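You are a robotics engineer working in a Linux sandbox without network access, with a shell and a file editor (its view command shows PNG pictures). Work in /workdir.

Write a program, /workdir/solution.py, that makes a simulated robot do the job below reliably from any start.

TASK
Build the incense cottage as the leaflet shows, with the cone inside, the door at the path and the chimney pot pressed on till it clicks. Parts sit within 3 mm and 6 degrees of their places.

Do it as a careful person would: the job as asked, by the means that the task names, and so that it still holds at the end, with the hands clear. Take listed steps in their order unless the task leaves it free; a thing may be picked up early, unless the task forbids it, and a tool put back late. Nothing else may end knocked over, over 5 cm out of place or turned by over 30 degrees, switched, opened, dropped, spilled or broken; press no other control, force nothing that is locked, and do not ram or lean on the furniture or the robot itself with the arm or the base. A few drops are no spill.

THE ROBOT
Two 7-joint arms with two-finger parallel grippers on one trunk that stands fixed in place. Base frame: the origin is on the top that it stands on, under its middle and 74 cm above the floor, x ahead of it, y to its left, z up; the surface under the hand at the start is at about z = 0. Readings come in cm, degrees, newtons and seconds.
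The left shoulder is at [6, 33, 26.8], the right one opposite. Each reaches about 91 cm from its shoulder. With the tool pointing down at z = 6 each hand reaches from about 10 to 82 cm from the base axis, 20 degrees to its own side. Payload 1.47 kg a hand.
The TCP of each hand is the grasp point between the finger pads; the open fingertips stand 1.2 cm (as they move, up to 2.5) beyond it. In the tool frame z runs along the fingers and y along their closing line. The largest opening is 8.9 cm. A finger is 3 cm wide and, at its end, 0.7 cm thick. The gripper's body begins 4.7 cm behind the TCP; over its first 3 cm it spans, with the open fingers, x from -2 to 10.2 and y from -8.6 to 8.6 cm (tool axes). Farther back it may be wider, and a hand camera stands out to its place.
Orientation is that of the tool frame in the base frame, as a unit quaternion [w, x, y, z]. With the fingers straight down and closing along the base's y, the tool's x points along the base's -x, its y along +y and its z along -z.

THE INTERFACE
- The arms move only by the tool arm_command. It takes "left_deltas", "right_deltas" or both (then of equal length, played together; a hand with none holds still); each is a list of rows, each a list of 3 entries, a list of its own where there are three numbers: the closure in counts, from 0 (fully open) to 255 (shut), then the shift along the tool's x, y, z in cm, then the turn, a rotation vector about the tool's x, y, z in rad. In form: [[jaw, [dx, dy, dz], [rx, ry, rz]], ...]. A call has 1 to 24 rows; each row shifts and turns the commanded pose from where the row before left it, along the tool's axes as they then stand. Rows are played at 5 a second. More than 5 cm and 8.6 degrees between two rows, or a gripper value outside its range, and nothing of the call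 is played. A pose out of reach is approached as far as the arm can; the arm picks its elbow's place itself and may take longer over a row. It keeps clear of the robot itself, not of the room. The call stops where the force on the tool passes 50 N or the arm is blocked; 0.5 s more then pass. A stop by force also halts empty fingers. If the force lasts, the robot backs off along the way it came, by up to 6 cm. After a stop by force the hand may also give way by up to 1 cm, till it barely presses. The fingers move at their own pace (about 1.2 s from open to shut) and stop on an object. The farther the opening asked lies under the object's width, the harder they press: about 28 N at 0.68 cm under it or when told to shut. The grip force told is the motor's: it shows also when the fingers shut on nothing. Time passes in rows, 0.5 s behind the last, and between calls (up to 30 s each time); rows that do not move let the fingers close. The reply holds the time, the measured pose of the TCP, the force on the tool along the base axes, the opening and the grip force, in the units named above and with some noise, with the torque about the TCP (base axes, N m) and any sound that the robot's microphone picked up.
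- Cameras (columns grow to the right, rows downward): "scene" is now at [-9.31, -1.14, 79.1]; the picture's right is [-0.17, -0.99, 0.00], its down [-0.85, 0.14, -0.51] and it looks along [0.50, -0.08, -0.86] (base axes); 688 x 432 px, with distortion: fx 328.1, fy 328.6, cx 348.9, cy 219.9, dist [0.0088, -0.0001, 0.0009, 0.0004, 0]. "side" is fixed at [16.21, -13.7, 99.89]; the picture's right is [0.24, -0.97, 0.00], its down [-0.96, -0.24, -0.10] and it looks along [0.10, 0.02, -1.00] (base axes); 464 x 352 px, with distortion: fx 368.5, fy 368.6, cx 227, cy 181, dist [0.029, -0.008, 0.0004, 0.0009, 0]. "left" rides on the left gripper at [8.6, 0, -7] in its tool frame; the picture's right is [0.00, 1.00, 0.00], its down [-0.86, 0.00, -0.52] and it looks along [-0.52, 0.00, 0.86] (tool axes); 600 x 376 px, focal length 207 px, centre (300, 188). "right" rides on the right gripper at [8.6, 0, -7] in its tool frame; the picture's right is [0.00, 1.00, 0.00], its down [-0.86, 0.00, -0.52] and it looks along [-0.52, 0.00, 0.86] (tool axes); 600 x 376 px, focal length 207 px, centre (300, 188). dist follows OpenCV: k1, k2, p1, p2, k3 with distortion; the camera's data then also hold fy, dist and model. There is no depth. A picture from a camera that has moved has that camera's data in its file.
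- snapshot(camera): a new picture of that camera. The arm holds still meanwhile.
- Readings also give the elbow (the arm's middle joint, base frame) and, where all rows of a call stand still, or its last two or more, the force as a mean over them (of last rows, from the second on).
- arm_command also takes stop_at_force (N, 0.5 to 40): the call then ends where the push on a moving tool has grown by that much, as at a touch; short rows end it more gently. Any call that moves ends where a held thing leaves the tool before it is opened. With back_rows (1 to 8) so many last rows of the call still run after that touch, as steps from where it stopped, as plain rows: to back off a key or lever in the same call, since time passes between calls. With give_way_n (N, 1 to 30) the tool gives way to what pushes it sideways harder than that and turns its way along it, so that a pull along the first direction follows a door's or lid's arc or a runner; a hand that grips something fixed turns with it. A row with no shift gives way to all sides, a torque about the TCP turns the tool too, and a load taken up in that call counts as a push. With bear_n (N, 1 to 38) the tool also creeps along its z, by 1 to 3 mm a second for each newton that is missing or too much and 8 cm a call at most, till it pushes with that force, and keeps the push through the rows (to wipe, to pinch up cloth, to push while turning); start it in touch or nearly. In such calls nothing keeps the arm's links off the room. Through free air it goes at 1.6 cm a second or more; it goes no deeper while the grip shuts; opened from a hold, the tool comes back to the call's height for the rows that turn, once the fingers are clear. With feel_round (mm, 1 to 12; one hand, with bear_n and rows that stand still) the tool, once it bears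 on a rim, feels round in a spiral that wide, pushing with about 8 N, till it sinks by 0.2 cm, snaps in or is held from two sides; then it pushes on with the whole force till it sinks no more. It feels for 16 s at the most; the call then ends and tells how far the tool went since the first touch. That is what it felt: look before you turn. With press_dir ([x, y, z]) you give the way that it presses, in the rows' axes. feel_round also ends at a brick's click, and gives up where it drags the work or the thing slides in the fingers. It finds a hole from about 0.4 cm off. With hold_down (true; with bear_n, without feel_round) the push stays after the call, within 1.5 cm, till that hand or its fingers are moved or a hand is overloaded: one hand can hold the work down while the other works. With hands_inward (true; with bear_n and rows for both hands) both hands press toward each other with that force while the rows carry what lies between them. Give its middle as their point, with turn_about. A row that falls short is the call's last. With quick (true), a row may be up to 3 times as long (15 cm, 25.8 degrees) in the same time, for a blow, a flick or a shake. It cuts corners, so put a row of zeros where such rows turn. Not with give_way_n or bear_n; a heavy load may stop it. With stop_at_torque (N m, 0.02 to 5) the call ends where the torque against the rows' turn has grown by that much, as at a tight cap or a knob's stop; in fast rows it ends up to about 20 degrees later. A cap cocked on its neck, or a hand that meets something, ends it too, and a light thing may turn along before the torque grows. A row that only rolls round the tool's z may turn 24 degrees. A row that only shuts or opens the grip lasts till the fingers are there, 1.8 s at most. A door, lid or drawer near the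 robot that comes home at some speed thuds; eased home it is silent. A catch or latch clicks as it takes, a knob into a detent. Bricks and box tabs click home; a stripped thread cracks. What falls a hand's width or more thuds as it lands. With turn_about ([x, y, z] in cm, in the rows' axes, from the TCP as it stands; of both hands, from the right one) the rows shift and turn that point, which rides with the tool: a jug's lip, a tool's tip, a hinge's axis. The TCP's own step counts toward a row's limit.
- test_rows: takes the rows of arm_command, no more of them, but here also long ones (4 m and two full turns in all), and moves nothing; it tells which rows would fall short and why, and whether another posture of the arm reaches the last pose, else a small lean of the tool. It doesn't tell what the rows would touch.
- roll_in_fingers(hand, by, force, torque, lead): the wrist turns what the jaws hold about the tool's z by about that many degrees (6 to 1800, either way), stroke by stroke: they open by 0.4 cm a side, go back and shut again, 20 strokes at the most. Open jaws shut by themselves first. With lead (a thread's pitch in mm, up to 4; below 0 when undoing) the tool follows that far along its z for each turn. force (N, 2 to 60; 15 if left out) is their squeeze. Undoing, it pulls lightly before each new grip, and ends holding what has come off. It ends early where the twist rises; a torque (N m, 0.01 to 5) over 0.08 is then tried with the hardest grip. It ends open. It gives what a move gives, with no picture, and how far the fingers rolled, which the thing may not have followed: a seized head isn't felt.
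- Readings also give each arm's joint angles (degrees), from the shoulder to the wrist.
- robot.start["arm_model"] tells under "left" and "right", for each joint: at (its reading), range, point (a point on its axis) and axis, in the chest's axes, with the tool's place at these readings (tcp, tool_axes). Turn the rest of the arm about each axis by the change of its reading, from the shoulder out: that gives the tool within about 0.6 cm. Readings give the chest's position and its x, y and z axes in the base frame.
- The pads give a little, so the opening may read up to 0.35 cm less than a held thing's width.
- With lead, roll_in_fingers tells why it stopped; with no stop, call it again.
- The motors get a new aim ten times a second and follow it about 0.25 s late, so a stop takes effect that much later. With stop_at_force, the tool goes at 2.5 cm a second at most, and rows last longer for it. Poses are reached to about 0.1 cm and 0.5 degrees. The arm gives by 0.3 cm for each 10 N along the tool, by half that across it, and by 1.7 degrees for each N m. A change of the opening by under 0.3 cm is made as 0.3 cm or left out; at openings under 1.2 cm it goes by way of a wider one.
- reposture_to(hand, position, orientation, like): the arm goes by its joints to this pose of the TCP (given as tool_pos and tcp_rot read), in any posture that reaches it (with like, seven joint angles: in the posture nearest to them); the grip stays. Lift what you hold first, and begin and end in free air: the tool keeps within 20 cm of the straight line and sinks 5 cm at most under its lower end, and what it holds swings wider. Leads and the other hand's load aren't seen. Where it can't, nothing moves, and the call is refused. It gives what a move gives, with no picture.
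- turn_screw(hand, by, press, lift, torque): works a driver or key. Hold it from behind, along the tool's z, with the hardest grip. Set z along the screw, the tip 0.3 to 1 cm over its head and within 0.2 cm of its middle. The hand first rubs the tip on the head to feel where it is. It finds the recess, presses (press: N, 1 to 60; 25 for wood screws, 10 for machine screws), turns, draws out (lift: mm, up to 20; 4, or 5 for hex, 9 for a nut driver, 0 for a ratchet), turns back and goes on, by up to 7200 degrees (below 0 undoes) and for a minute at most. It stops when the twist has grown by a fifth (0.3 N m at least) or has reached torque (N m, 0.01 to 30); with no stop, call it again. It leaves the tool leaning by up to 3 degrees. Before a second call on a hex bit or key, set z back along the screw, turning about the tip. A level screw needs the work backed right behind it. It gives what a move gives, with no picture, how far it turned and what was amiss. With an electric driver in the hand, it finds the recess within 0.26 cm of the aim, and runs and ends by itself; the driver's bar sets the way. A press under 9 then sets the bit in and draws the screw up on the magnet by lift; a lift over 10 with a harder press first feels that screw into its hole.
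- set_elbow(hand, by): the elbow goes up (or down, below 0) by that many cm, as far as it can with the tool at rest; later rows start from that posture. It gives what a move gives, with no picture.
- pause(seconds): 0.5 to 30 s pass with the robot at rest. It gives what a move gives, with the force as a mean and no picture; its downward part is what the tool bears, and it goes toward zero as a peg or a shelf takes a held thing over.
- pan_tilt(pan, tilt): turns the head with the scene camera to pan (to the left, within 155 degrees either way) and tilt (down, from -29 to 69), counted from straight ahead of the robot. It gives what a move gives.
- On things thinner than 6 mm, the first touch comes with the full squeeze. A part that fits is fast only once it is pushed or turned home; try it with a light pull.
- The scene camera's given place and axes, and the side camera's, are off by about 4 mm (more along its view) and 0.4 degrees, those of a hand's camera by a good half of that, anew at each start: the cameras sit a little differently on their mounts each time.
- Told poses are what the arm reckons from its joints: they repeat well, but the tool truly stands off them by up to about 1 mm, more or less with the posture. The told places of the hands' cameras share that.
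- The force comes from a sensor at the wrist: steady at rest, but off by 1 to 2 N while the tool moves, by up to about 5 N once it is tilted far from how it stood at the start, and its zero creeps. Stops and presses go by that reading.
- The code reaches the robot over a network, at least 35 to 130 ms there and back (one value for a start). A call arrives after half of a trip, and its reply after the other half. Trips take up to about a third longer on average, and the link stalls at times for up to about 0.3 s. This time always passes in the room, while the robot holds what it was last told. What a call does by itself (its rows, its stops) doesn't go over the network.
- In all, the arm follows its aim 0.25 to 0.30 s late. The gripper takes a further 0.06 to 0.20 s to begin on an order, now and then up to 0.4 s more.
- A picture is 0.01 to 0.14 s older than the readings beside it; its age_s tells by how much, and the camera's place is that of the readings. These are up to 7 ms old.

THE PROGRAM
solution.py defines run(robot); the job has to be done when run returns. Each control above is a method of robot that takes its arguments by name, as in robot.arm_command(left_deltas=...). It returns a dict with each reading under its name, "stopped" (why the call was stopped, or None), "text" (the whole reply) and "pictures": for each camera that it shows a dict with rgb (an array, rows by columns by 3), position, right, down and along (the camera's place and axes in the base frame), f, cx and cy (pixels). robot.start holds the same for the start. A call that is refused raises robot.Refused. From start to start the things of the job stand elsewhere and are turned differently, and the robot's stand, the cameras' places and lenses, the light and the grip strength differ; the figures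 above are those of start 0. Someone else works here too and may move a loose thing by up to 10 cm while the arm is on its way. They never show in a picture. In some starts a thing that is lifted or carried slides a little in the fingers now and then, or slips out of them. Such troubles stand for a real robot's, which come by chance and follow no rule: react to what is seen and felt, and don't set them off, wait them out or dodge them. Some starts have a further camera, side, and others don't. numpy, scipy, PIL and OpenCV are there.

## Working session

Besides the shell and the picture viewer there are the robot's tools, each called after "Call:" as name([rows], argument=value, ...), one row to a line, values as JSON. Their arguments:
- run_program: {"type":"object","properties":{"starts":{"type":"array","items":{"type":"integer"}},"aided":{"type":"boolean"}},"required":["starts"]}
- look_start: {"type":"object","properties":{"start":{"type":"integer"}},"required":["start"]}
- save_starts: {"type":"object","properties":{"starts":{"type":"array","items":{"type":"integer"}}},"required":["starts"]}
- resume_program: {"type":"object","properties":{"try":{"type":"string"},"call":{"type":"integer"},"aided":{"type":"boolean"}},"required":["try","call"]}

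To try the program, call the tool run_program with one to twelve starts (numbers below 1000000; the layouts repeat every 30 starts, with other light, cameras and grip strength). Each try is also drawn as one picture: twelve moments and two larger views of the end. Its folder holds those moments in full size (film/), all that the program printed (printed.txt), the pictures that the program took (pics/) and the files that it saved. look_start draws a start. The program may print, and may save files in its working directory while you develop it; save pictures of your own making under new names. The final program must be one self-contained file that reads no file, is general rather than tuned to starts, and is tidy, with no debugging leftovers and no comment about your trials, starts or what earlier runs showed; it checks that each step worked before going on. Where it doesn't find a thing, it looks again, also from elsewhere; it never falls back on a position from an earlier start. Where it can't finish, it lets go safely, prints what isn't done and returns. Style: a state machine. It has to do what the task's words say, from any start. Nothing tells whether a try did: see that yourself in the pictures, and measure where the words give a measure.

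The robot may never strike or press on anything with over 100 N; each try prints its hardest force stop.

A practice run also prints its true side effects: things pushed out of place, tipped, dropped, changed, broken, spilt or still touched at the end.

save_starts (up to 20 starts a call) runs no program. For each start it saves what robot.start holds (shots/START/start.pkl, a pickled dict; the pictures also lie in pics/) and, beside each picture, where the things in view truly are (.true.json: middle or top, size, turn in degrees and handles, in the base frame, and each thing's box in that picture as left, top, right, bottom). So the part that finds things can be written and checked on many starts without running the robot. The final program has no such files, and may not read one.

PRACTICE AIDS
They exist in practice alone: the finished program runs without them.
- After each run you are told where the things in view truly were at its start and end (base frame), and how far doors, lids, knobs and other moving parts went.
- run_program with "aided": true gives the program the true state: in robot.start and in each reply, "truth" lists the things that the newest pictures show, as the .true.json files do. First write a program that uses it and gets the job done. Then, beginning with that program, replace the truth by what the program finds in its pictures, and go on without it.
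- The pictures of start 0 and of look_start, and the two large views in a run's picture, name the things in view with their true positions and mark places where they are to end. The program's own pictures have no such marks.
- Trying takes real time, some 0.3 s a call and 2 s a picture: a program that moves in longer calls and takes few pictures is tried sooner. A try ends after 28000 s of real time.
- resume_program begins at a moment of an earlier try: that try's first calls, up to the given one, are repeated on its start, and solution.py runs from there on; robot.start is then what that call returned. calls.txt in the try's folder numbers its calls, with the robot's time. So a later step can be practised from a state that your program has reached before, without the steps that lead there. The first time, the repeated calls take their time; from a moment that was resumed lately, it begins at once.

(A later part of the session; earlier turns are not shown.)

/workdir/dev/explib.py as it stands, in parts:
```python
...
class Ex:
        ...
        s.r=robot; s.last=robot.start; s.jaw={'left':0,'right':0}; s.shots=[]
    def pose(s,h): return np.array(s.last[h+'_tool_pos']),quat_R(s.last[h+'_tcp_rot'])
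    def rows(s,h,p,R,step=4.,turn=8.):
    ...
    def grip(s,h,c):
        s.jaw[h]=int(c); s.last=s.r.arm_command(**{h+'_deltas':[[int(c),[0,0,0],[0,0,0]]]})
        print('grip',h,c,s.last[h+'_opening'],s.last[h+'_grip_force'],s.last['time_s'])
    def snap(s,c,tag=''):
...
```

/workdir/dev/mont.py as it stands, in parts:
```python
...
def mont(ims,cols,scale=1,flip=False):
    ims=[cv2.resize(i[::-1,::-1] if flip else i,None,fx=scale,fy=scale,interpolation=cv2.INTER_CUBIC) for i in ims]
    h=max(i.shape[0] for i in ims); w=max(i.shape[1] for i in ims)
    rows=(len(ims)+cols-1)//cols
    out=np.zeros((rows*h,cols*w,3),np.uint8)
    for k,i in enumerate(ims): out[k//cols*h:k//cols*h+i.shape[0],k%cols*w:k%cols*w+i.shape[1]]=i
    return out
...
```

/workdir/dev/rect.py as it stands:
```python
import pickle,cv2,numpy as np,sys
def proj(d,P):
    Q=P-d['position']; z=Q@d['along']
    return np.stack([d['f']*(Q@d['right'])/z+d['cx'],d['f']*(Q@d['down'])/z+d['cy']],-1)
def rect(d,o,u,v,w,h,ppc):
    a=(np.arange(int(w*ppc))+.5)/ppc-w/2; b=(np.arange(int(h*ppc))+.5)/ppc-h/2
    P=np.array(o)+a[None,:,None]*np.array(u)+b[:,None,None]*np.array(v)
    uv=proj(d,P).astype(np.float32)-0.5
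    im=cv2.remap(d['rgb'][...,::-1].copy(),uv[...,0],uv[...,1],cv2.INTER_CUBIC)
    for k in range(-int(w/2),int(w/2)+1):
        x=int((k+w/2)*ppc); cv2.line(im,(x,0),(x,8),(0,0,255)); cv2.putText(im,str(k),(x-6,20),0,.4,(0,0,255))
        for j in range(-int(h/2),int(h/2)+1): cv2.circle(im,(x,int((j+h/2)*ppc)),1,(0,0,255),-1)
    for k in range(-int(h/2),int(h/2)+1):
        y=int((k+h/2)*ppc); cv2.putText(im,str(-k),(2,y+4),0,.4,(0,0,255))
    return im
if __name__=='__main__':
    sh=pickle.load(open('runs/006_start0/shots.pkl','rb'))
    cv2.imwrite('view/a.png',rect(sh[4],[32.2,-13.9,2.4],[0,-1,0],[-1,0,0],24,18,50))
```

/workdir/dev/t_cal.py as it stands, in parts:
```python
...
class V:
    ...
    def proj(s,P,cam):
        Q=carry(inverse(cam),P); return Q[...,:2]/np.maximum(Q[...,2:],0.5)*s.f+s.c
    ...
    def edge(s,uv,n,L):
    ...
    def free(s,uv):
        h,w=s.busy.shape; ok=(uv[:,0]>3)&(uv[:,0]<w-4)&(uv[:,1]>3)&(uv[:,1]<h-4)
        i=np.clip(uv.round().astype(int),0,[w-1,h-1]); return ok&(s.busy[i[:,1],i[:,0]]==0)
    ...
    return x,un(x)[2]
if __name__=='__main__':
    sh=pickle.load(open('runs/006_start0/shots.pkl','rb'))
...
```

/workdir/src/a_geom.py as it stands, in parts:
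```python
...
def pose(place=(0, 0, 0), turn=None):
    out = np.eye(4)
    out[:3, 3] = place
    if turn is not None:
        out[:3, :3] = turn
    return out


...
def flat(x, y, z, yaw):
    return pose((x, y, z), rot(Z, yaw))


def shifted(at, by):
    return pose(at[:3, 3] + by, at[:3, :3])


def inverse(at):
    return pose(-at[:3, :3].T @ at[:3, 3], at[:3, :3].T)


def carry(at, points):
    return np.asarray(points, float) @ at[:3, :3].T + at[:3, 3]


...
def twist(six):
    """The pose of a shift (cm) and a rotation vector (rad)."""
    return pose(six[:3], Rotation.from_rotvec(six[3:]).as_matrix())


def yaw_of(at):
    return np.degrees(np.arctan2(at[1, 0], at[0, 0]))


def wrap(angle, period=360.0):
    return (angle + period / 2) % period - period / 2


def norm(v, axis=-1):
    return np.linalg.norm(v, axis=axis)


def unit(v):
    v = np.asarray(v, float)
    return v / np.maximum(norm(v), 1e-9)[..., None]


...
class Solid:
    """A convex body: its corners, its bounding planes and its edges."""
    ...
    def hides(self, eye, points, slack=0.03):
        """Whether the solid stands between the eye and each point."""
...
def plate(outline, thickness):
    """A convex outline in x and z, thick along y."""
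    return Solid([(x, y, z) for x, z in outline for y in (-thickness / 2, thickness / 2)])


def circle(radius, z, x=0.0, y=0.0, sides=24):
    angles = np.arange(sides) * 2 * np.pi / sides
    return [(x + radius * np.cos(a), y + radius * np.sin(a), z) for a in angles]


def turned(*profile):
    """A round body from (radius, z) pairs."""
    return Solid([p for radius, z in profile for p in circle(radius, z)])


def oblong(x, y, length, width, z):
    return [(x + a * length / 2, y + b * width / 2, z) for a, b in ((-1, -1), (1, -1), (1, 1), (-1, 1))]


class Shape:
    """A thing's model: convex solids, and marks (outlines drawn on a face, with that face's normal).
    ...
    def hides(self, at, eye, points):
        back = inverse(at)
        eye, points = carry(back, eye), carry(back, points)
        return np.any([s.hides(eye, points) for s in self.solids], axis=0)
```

View /workdir/view/a.png

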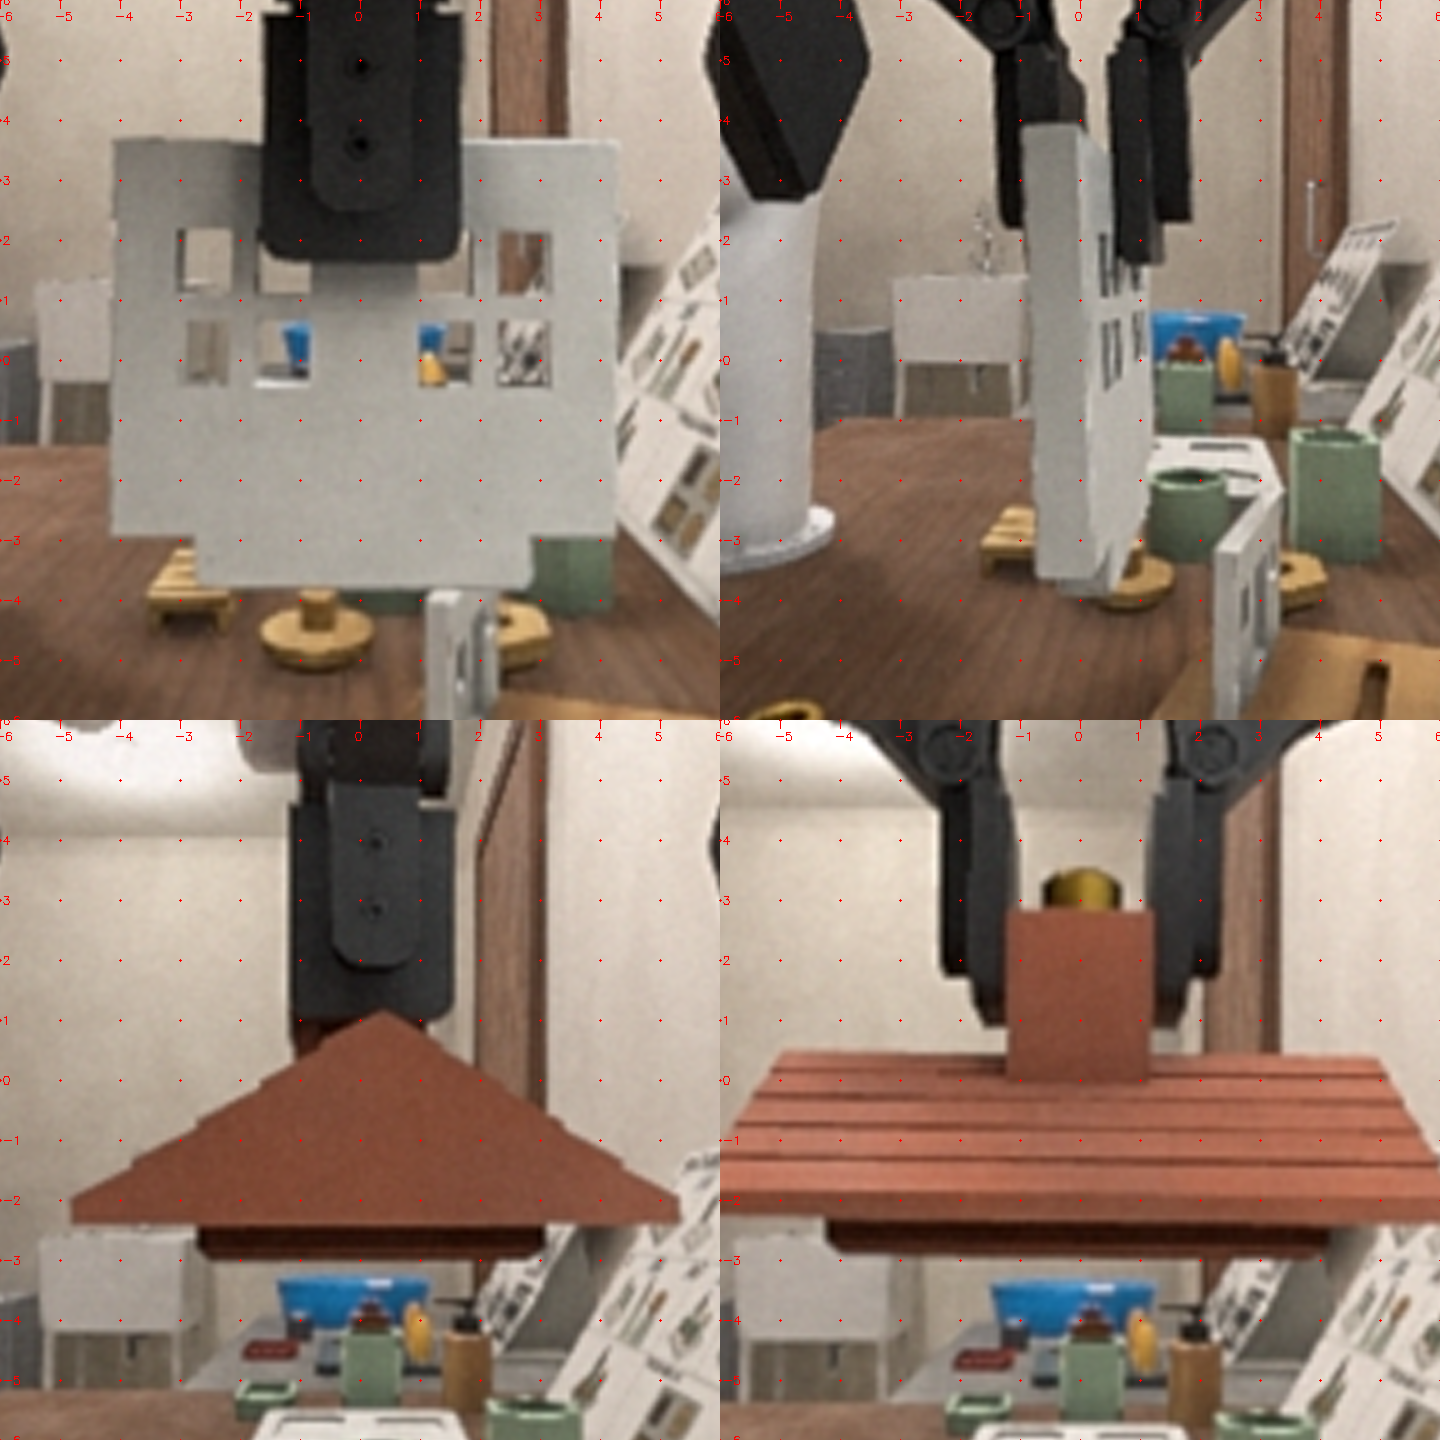

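```bash
cd /workdir && cat > dev/cals.py <<'E'
import sys; sys.path.insert(0,'/workdir/dev')
from t_cal import *
from rect import rect
M={'right':twist(np.r_[-0.104,-0.313,-0.088,np.radians([0.343,-0.043,0.079])]),'left':twist(np.r_[-0.268,-0.009,-0.06,np.radians([0.076,-0.169,0.088])])}
def fix(d):
    c=V(d).cam@M[d['cam']]; return dict(d,position=c[:3,3],right=c[:3,0],down=c[:3,1],along=c[:3,2])
E
python3 - <<'E'
import sys; sys.path.insert(0,'dev')
from cals import *
sh=pickle.load(open('runs/006_start0/shots.pkl','rb'))
def d(a): return [np.cos(np.radians(a)),np.sin(np.radians(a)),0]
dn=[0,0,-1]
r1=[rect(fix(sh[8]),[21.6,7.0,2],d(-30),dn,6,6,75),rect(fix(sh[10]),[19.2,-9.1,2],d(-110),dn,6,6,75),rect(fix(sh[29]),[47.3,-24.5,2],d(0),dn,6,6,75),rect(fix(sh[7]),[21.6,7.0,2.2],d(-90),d(180),6,6,75)]
o=np.array(d(-18))*.45
r2=[rect(fix(sh[15]),np.array([49.4,8.2,6])+o,d(72),dn,12,12,50),rect(fix(sh[25]),[29.1-.45,-31.6,6],d(-88),dn,12,12,50),rect(fix(sh[11]),np.array([39.5,11.3,6])-o,d(-108),dn,12,12,50)]
cv2.imwrite('view/a.png',np.vstack([np.hstack(r1),np.hstack(r2)]))
E
```

```text
(no output)
```

View /workdir/view/a.png

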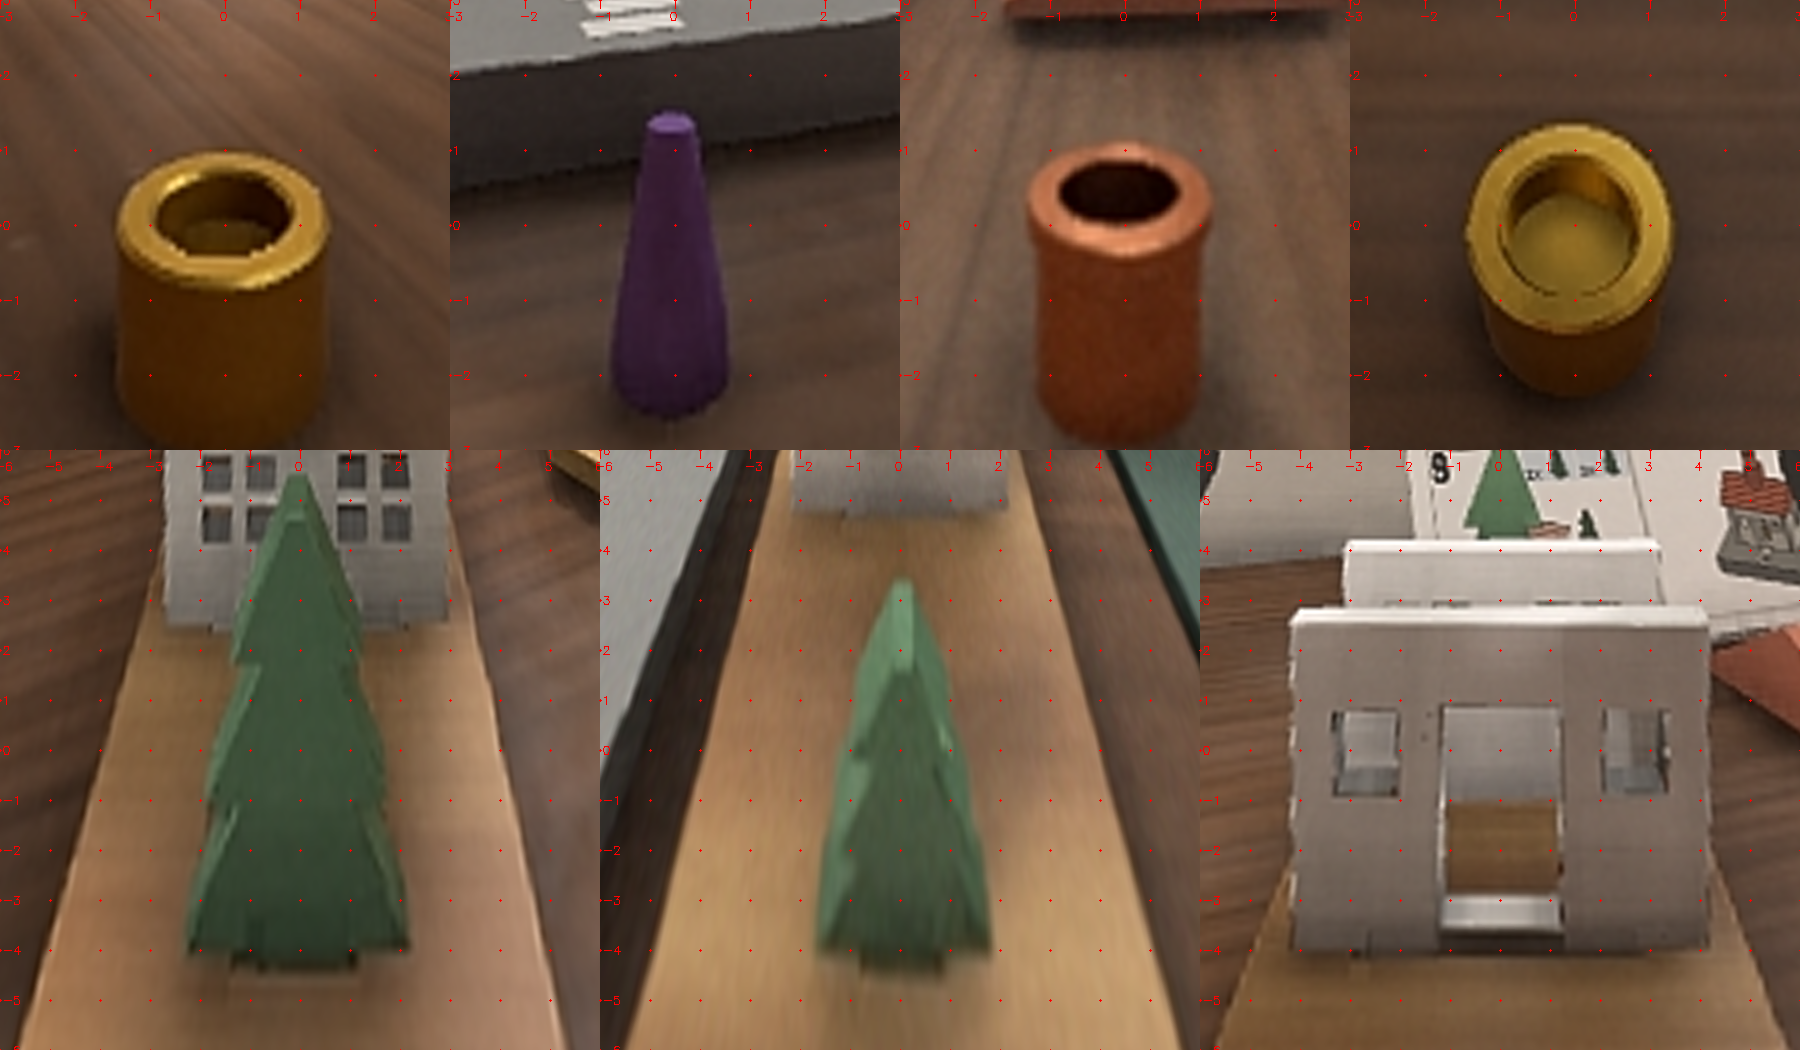

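```bash
cd /workdir && cat > src/b_kit.py <<'E'


# ------------------------------------------------------------------- the kit
# Walls and firs lie in their x-z plane, with z = 0 at the shoulder above the tab.

THICK, TAB, WALL_HEIGHT = 0.9, 0.85, 6.6
BASE_TOP, RACK_TOP = 2.4, 2.0
HOUSE = (-3.2, 1.4)


def tab(width):
    return box(-width / 2, width / 2, -THICK / 2, THICK / 2, -TAB, 0)


def wall(width, tab_width, openings):
    marks = [([(x0, side * THICK / 2, z0), (x1, side * THICK / 2, z0), (x1, side * THICK / 2, z1),
               (x0, side * THICK / 2, z1)], side * Y) for x0, x1, z0, z1 in openings for side in (-1, 1)]
    return Shape("pale", [box(-width / 2, width / 2, -THICK / 2, THICK / 2, 0, WALL_HEIGHT), tab(tab_width)], marks)


def panes(middle):
    return [(middle + a, middle + b, z0, z1)
            for a, b in ((-1.15, -0.2), (0.2, 1.15)) for z0, z1 in ((2.5, 3.6), (4.0, 5.1))]


def fir(half, height, tab_width):
    tiers = [plate([(s * w, z * height / 3) for w, z in ((low * half, k), (high * half, k + 1)) for s in (-1, 1)], THICK)
             for k, (low, high) in enumerate(((1.0, 0.55), (0.79, 0.37), (0.56, 0.1)))]
    return Shape("green", tiers + [tab(tab_width)], step=0.2)


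def base_shape():
    outline = [(a * x, b * y) for a in (-1, 1) for b in (-1, 1) for x, y in ((9.7, 7.5), (10.5, 6.7))]
    x, y = HOUSE
    slots = [(x, y + 3.55, 5.7, 1), (x, y - 3.55, 5.7, 1), (x + 4.75, y, 1, 4.1), (x - 4.75, y, 1, 4.1),
             (6.8, 4.0, 2.3, 1), (7.6, -2.5, 1.5, 1)]
    stones = [(-3.2, -3.7, 2, 0.9), (-2.9, -5.0, 2, 0.9), (-3.3, -6.3, 2, 0.9)]
    marks = [oblong(*slot, BASE_TOP) for slot in slots + stones] + [circle(1.46, BASE_TOP, x, y)]
    return Shape("pale", [Solid([(a, b, z) for a, b in outline for z in (0, BASE_TOP)])],
                 [(mark, Z) for mark in marks], step=0.35)


def roof_shape():
    gable = [(x, s * y, z) for x in (-5.7, 5.7) for s in (-1, 1) for y, z in ((4.6, 0.6), (4.6, 1.0), (0, 3.85))]
    return Shape("red", [Solid(gable), box(-4.2, 4.2, -3.0, 3.0, 0, 0.6), box(-1.3, 1.3, -1.3, 1.3, 2.9, 6.4),
                         turned((0.78, 6.4), (0.78, 7.0), (0.58, 7.2))])


BASE = base_shape()
RACK = Shape("tan", [box(-5, 5, -8, 8, 0, RACK_TOP)], step=0.5)
CUP = Shape("gold", [turned((1.39, 0), (1.39, 2.14))], [(circle(0.88, 2.2), Z)])
CONE = Shape("purple", [turned((0.8, 0), (0.8, 0.5), (0.3, 3.4))], step=0.15)
POT = Shape("red", [turned((1.1, 0), (1.1, 2.15)), turned((1.2, 2.15), (1.2, 2.47))], [(circle(0.8, 2.5), Z)])
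ROOF = roof_shape()
WINDOW_WALL = wall(8.4, 5.6, panes(-2.05) + panes(2.05))
DOOR_WALL = wall(8.4, 5.6, [(-1.2, 1.2, 0.3, 4.85), (-3.35, -2.05, 3.1, 4.8), (2.05, 3.35, 3.1, 4.8)])
END_WALL = wall(8.0, 4.0, panes(0))
TALL_FIR = fir(2.3, 8.8, 2.2)
SHORT_FIR = fir(1.8, 5.8, 1.4)

# ----------------------------------------------------------------- the hands

FULL_OPENING = 8.9


def tip_reach(opening):
    """How far beyond the TCP the fingertips stand: the fingers swing on links of 5.5 cm."""
    return np.sqrt(5.5 ** 2 - (opening / 2 - 0.9) ** 2) - 3.0


def gripper_solids(opening):
    """Fingers, links and housing in the tool frame."""
    tip, half = tip_reach(opening), opening / 2
    solids = [Solid([(a * x, b * y, z) for a in (-1, 1) for b in (-1, 1)
                     for x, y, z in ((2.6, 5.0, -6.6), (3.9, 5.6, -13.0), (3.9, 4.0, -17.0))])]
    for side in (-1, 1):
        for width, outline in (
                (1.6, [(half, tip), (half + 0.7, tip), (half + 0.7, tip - 4.3), (half, tip - 4.3)]),
                (0.9, [(half, tip - 0.9), (half + 1.25, tip - 0.9), (half + 1.25, tip - 4.3), (half, tip - 4.3)]),
                (1.5, [(half + 0.2, tip - 4.1), (half + 1.6, tip - 3.9), (half + 3.6, tip - 5.7),
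                       (half + 3.6, tip - 6.6), (4.6, -9.6), (1.2, -7.4)])):
            solids.append(Solid([(x, side * y, z) for x in (-width, width) for y, z in outline]))
    return solids
E
cat > dev/t_over.py <<'E'
import sys; sys.path.insert(0,'/workdir/dev')
from cals import *
exec(open('/workdir/src/b_kit.py').read())
def visible(shape,at,eye):
    P=carry(at,shape.point); R=at[:3,:3]; d=unit(eye-P)
    a=((shape.n1@R.T)*d).sum(1); b=((shape.n2@R.T)*d).sum(1)
    ok=((a>0)!=(b>0))|((a>0)&shape.is_sharp)
    ok&=~shape.hides(at,eye,P)&(P[:,2]>-.05)
    return P[ok],(shape.along@R.T)[ok]
def refine(ds,shape,at,dof=(0,1,5),Ls=(6,3,2,1.5)):
    vs=[V(fix(d)) for d in ds]
    for L in Ls:
        A=[];r=[]
        for v in vs:
            P,T=visible(shape,at,v.cam[:3,3]); uv=v.proj(P,v.cam); t=unit(v.proj(P+.01*T,v.cam)-uv); n=t[:,::-1]*[1,-1]
            off,sc=v.edge(uv,n,L); ok=v.free(uv)&(sc>5); Q=carry(inverse(at),P)
            A.append(np.stack([((v.proj(carry(at@twist(np.eye(6)[k]*1e-3),Q),v.cam)-uv)*n).sum(1)/1e-3 for k in dof],1)[ok]); r.append(off[ok])
        A=np.vstack(A);r=np.concatenate(r);x=np.zeros(len(dof))
        for i in range(6):
            w=1/(1+((r-A@x)/(L/3))**2)**2; x=np.linalg.solve(A.T*w@A+1e-3*np.eye(len(x)),A.T*w@r)
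        s=np.zeros(6); s[list(dof)]=x; at=at@twist(s)
    print(at[:3,3].round(2),round(yaw_of(at),1),np.median(abs(r-A@x)).round(2)); return at
def over(d,shape,at,size=450):
    v=V(fix(d)); P,_=visible(shape,at,v.cam[:3,3]); uv=v.proj(P,v.cam)
    c=(uv.min(0)+uv.max(0))/2; s=size/((uv.max(0)-uv.min(0)).max()+10)
    A=np.array([[-s,0,size/2+s*c[0]],[0,-s,size/2+s*c[1]]])
    im=cv2.warpAffine(d['rgb'][...,::-1].copy(),A,(size,size),flags=cv2.INTER_CUBIC)
    for q in uv@A[:,:2].T+A[:,2]: cv2.circle(im,tuple((q*8).astype(int)),8,(255,255,0),-1,shift=3)
    return im
if __name__=='__main__':
    from mont import mont
    sh=pickle.load(open('runs/006_start0/shots.pkl','rb')); s2=pickle.load(open('runs/007_start0/shots.pkl','rb'))
    ims=[]
    for shape,at,idx,dof in[(CUP,flat(21.6,7,0,0),(7,8),(0,1,2)),(CONE,flat(19.2,-9.1,0,0),(9,10),(0,1,2)),(POT,flat(47.2,-24.4,0,0),(18,29),(0,1,2)),(ROOF,flat(48.1,-7.2,0,-85),(16,17,15),(0,1,2,5)),
       (TALL_FIR,flat(49.4,8.2,2,-108),(14,15,13),(0,1,2,5)),(SHORT_FIR,flat(29.1,-31.6,2,-88),(25,26,27),(0,1,2,5)),(END_WALL,flat(39.5,-31.3,2,-88),(28,26,27),(0,1,2,5)),(WINDOW_WALL,flat(44.5,9.8,2,-108),(14,15,13),(0,1,2,5))]:
        at=refine([sh[i] for i in idx],shape,at,dof); ims+=[over(sh[i],shape,at) for i in idx[:2]]
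    cv2.imwrite('view/a.png',mont(ims,4))
    ims=[]
    for d in(sh[7],s2[2],s2[12],sh[25]):
        h=d['cam']; r=d['read']; q=r[h+'_tcp_rot']; T=pose(r[h+'_tool_pos'],Rotation.from_quat([*q[1:],q[0]]).as_matrix()); v=V(fix(d))
        im=cv2.resize(d['rgb'][...,::-1],None,fx=1.5,fy=1.5); im=(255*(im/255.)**.6).astype(np.uint8)
        for s in gripper_solids(r[h+'_opening']):
            cv2.polylines(im,[cv2.convexHull(((v.proj(carry(T,s.corners),v.cam)+.5)*1.5).astype(np.int32))],True,(0,255,255))
        ims.append(im[150:])
    cv2.imwrite('view/b.png',mont(ims,2,1,True))
E
python3 dev/t_over.py
```

```text
[21.6   7.07 -0.07] 0.0 0.37
[19.3  -9.07 -0.1 ] 0.0 0.15
[ 4.721e+01 -2.450e+01 -4.000e-02] 0.0 0.22
[ 4.808e+01 -7.260e+00  1.000e-02] -85.2 0.33
[49.45  8.1   1.87] -107.1 0.32
[ 29.02 -31.66   1.99] -87.8 0.35
[ 39.44 -31.35   1.99] -88.3 0.26
[44.46  9.68  1.95] -107.4 0.29
```

View /workdir/view/a.png

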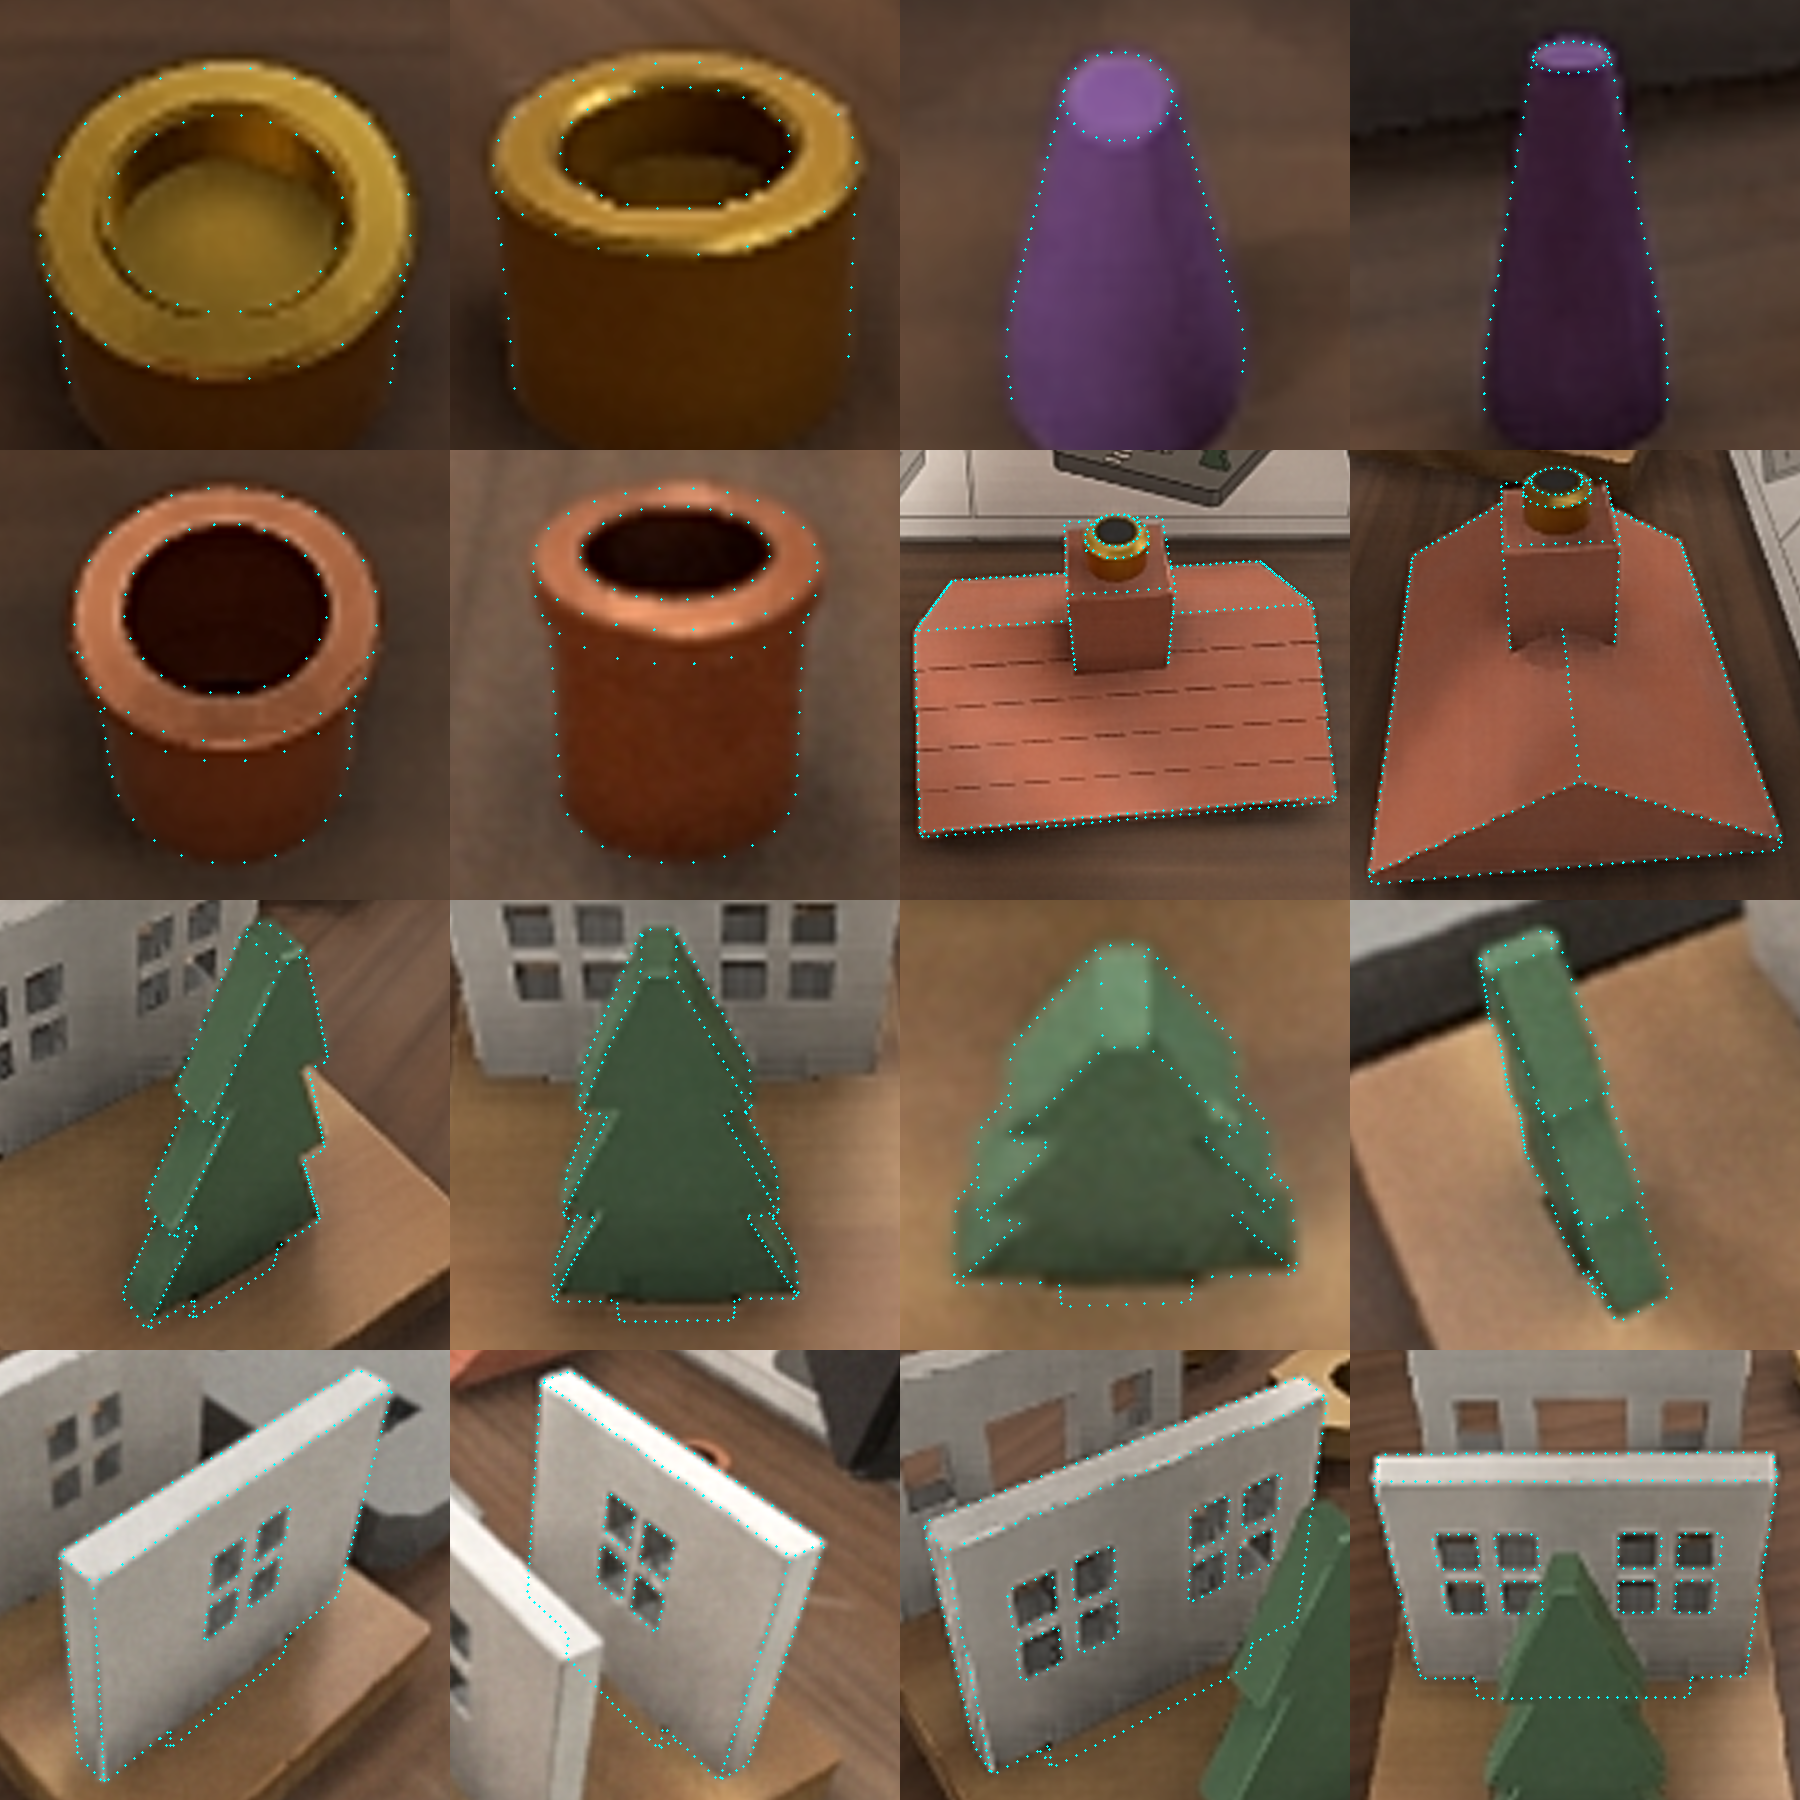

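View /workdir/view/b.png

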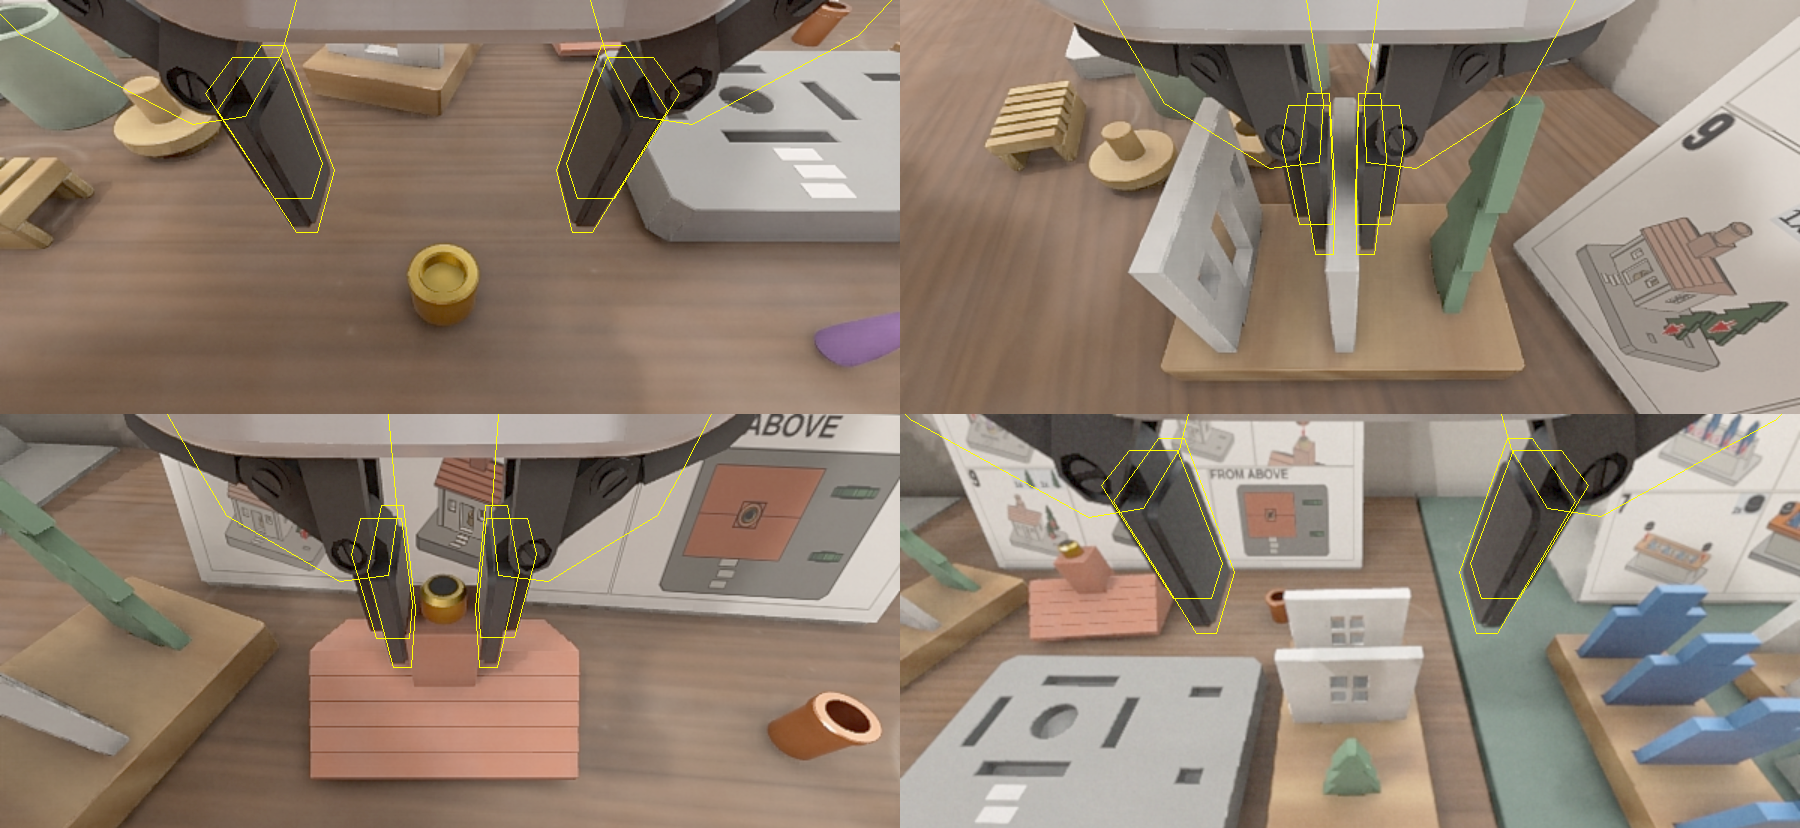

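```bash
cd /workdir && cat > dev/t_col.py <<'E'
import sys,json,glob; sys.path.insert(0,'/workdir/dev')
from cals import *
exec(open('/workdir/src/b_kit.py').read())
SH={'cottage base':(BASE,0),'door wall':(DOOR_WALL,2),'two-window wall':(WINDOW_WALL,2),'end wall':(END_WALL,2),'tall fir':(TALL_FIR,2),'short fir':(SHORT_FIR,2),'burner cup':(CUP,0),'incense cone':(CONE,0),'cottage roof':(ROOF,0),'chimney pot':(POT,0)}
def truth(s):
    th={}
    for f in glob.glob(f'/workdir/shots/{s}/pics/*.true.json'):
        for t in json.load(open(f))['things']: th[(t['name'],tuple(t['centre']))]=t
    out=[(t['name'],SH[t['name']][0],flat(*t['centre'][:2],SH[t['name']][1],t['yaw'])) for t in th.values() if t['name'] in SH]
    for n,_,at in list(out):
        if n=='two-window wall': out.append(('rack',RACK,shifted(at,[0,0,-2])))
        if n=='short fir': out.append(('rack',RACK,at@pose([0,5.2,-2])))
    return out
if __name__=='__main__':
    from collections import defaultdict
    C=defaultdict(list); W=[]
    for s in range(30):
        st=pickle.load(open(f'shots/{s}/start.pkl','rb')); T=truth(s)
        for h in('left','right'):
            v=V(st['pictures'][h]); rgb=v.d['rgb']; lab=np.zeros(rgb.shape[:2],np.uint8)
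            order=sorted(range(len(T)),key=lambda i:(T[i][0] not in('rack','cottage base'),-norm(T[i][2][:3,3]-v.cam[:3,3])))
            for i in order:
                for so in T[i][1].solids: cv2.fillConvexPoly(lab,cv2.convexHull(v.proj(carry(T[i][2],so.corners),v.cam).round().astype(np.int32)),i+1)
            px=defaultdict(list)
            for i,(n,sp,at) in enumerate(T):
                m=cv2.erode((lab==i+1).astype(np.uint8),np.ones((5,5)))&(v.busy==0)
                px[n if sp.colour in('pale','red') and 'wall' not in n else sp.colour].append(rgb[m>0])
            tb=np.array([[x,y,0] for x in range(10,50) for y in range(-35,15)]); uv=v.proj(tb,v.cam); ok=v.free(uv); i=uv[ok].round().astype(int)
            i=i[cv2.dilate(lab,np.ones((9,9)))[i[:,1],i[:,0]]==0]; px['table']=[rgb[i[:,1],i[:,0]]]
            px={k:np.vstack(a).astype(float) for k,a in px.items()}
            if len(px['cottage base'])<300: continue
            w=np.median(px['cottage base'],0); W.append(w)
            for k,a in px.items():
                if len(a)>3: C[k].append(a[np.random.permutation(len(a))[:100]]/w)
    W=np.array(W); print(len(W),W.min(0),W.max(0),np.percentile(W[:,0]/W[:,1],[0,50,100]),np.percentile(W[:,2]/W[:,1],[0,50,100]))
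    im=np.full((700,1400,3),255,np.uint8)
    cols={'table':(40,70,110),'cottage base':(128,128,128),'pale':(0,0,0),'green':(0,160,0),'gold':(0,220,240),'purple':(200,0,160),'cottage roof':(120,120,255),'chimney pot':(0,0,255),'tan':(255,160,0)}
    for k in cols:
        a=np.vstack(C[k]); hsv=cv2.cvtColor((a/2).astype(np.float32)[None],cv2.COLOR_RGB2HSV)[0]; H=wrap(hsv[:,0]-120)+120
        print('%-14s'%k,len(a),'H',np.percentile(H,[2,10,50,90,98]).round(),'S',np.percentile(hsv[:,1],[2,10,50,90,98]).round(2),'V',(2*np.percentile(hsv[:,2],[2,10,50,90,98])).round(2))
        for h,s_,v_ in zip(H,hsv[:,1],hsv[:,2]*2):
            cv2.circle(im,(int((h+10)*8),int(700-s_*690)),1,cols[k],-1); cv2.circle(im,(700+int((h+10)*8),int(700-v_*350)),1,cols[k],-1)
    cv2.imwrite('view/a.png',im)
E
python3 dev/t_col.py
```

```text
60 [114. 110. 105.] [195. 188. 182.] [0.95512821 1.01093713 1.07096774] [0.90625    0.95407292 0.99411765]
table          5984 H [19. 21. 23. 25. 27.] S [0.3  0.33 0.38 0.45 0.48] V [0.42 0.49 0.63 0.76 0.84]
cottage base   6000 H [-57. -12. 142. 247. 292.] S [0.   0.   0.01 0.03 0.09] V [0.32 0.53 1.01 1.04 1.19]
pale           5800 H [-36.  12.  30. 239. 277.] S [0.01 0.01 0.04 0.13 0.31] V [0.5  0.71 1.06 1.52 1.57]
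green          5000 H [ 37.  79. 120. 130. 135.] S [0.2  0.22 0.25 0.29 0.38] V [0.27 0.4  0.64 0.77 0.97]
gold           1486 H [27. 30. 40. 50. 59.] S [0.09 0.39 0.75 1.   1.  ] V [0.31 0.4  0.82 1.51 1.6 ]
purple         812 H [-52.  16. 275. 283. 292.] S [0.26 0.32 0.44 0.46 0.48] V [0.43 0.51 0.65 0.81 1.17]
cottage roof   6000 H [12. 13. 14. 15. 32.] S [0.45 0.48 0.52 0.57 0.68] V [0.55 0.66 0.92 1.16 1.23]
chimney pot    5575 H [ 0.  8. 20. 25. 30.] S [0.32 0.41 0.81 1.   1.  ] V [0.16 0.2  0.53 1.36 1.54]
tan            5900 H [24. 26. 28. 31. 32.] S [0.31 0.35 0.42 0.5  0.63] V [0.43 0.61 0.83 1.07 1.2 ]
```

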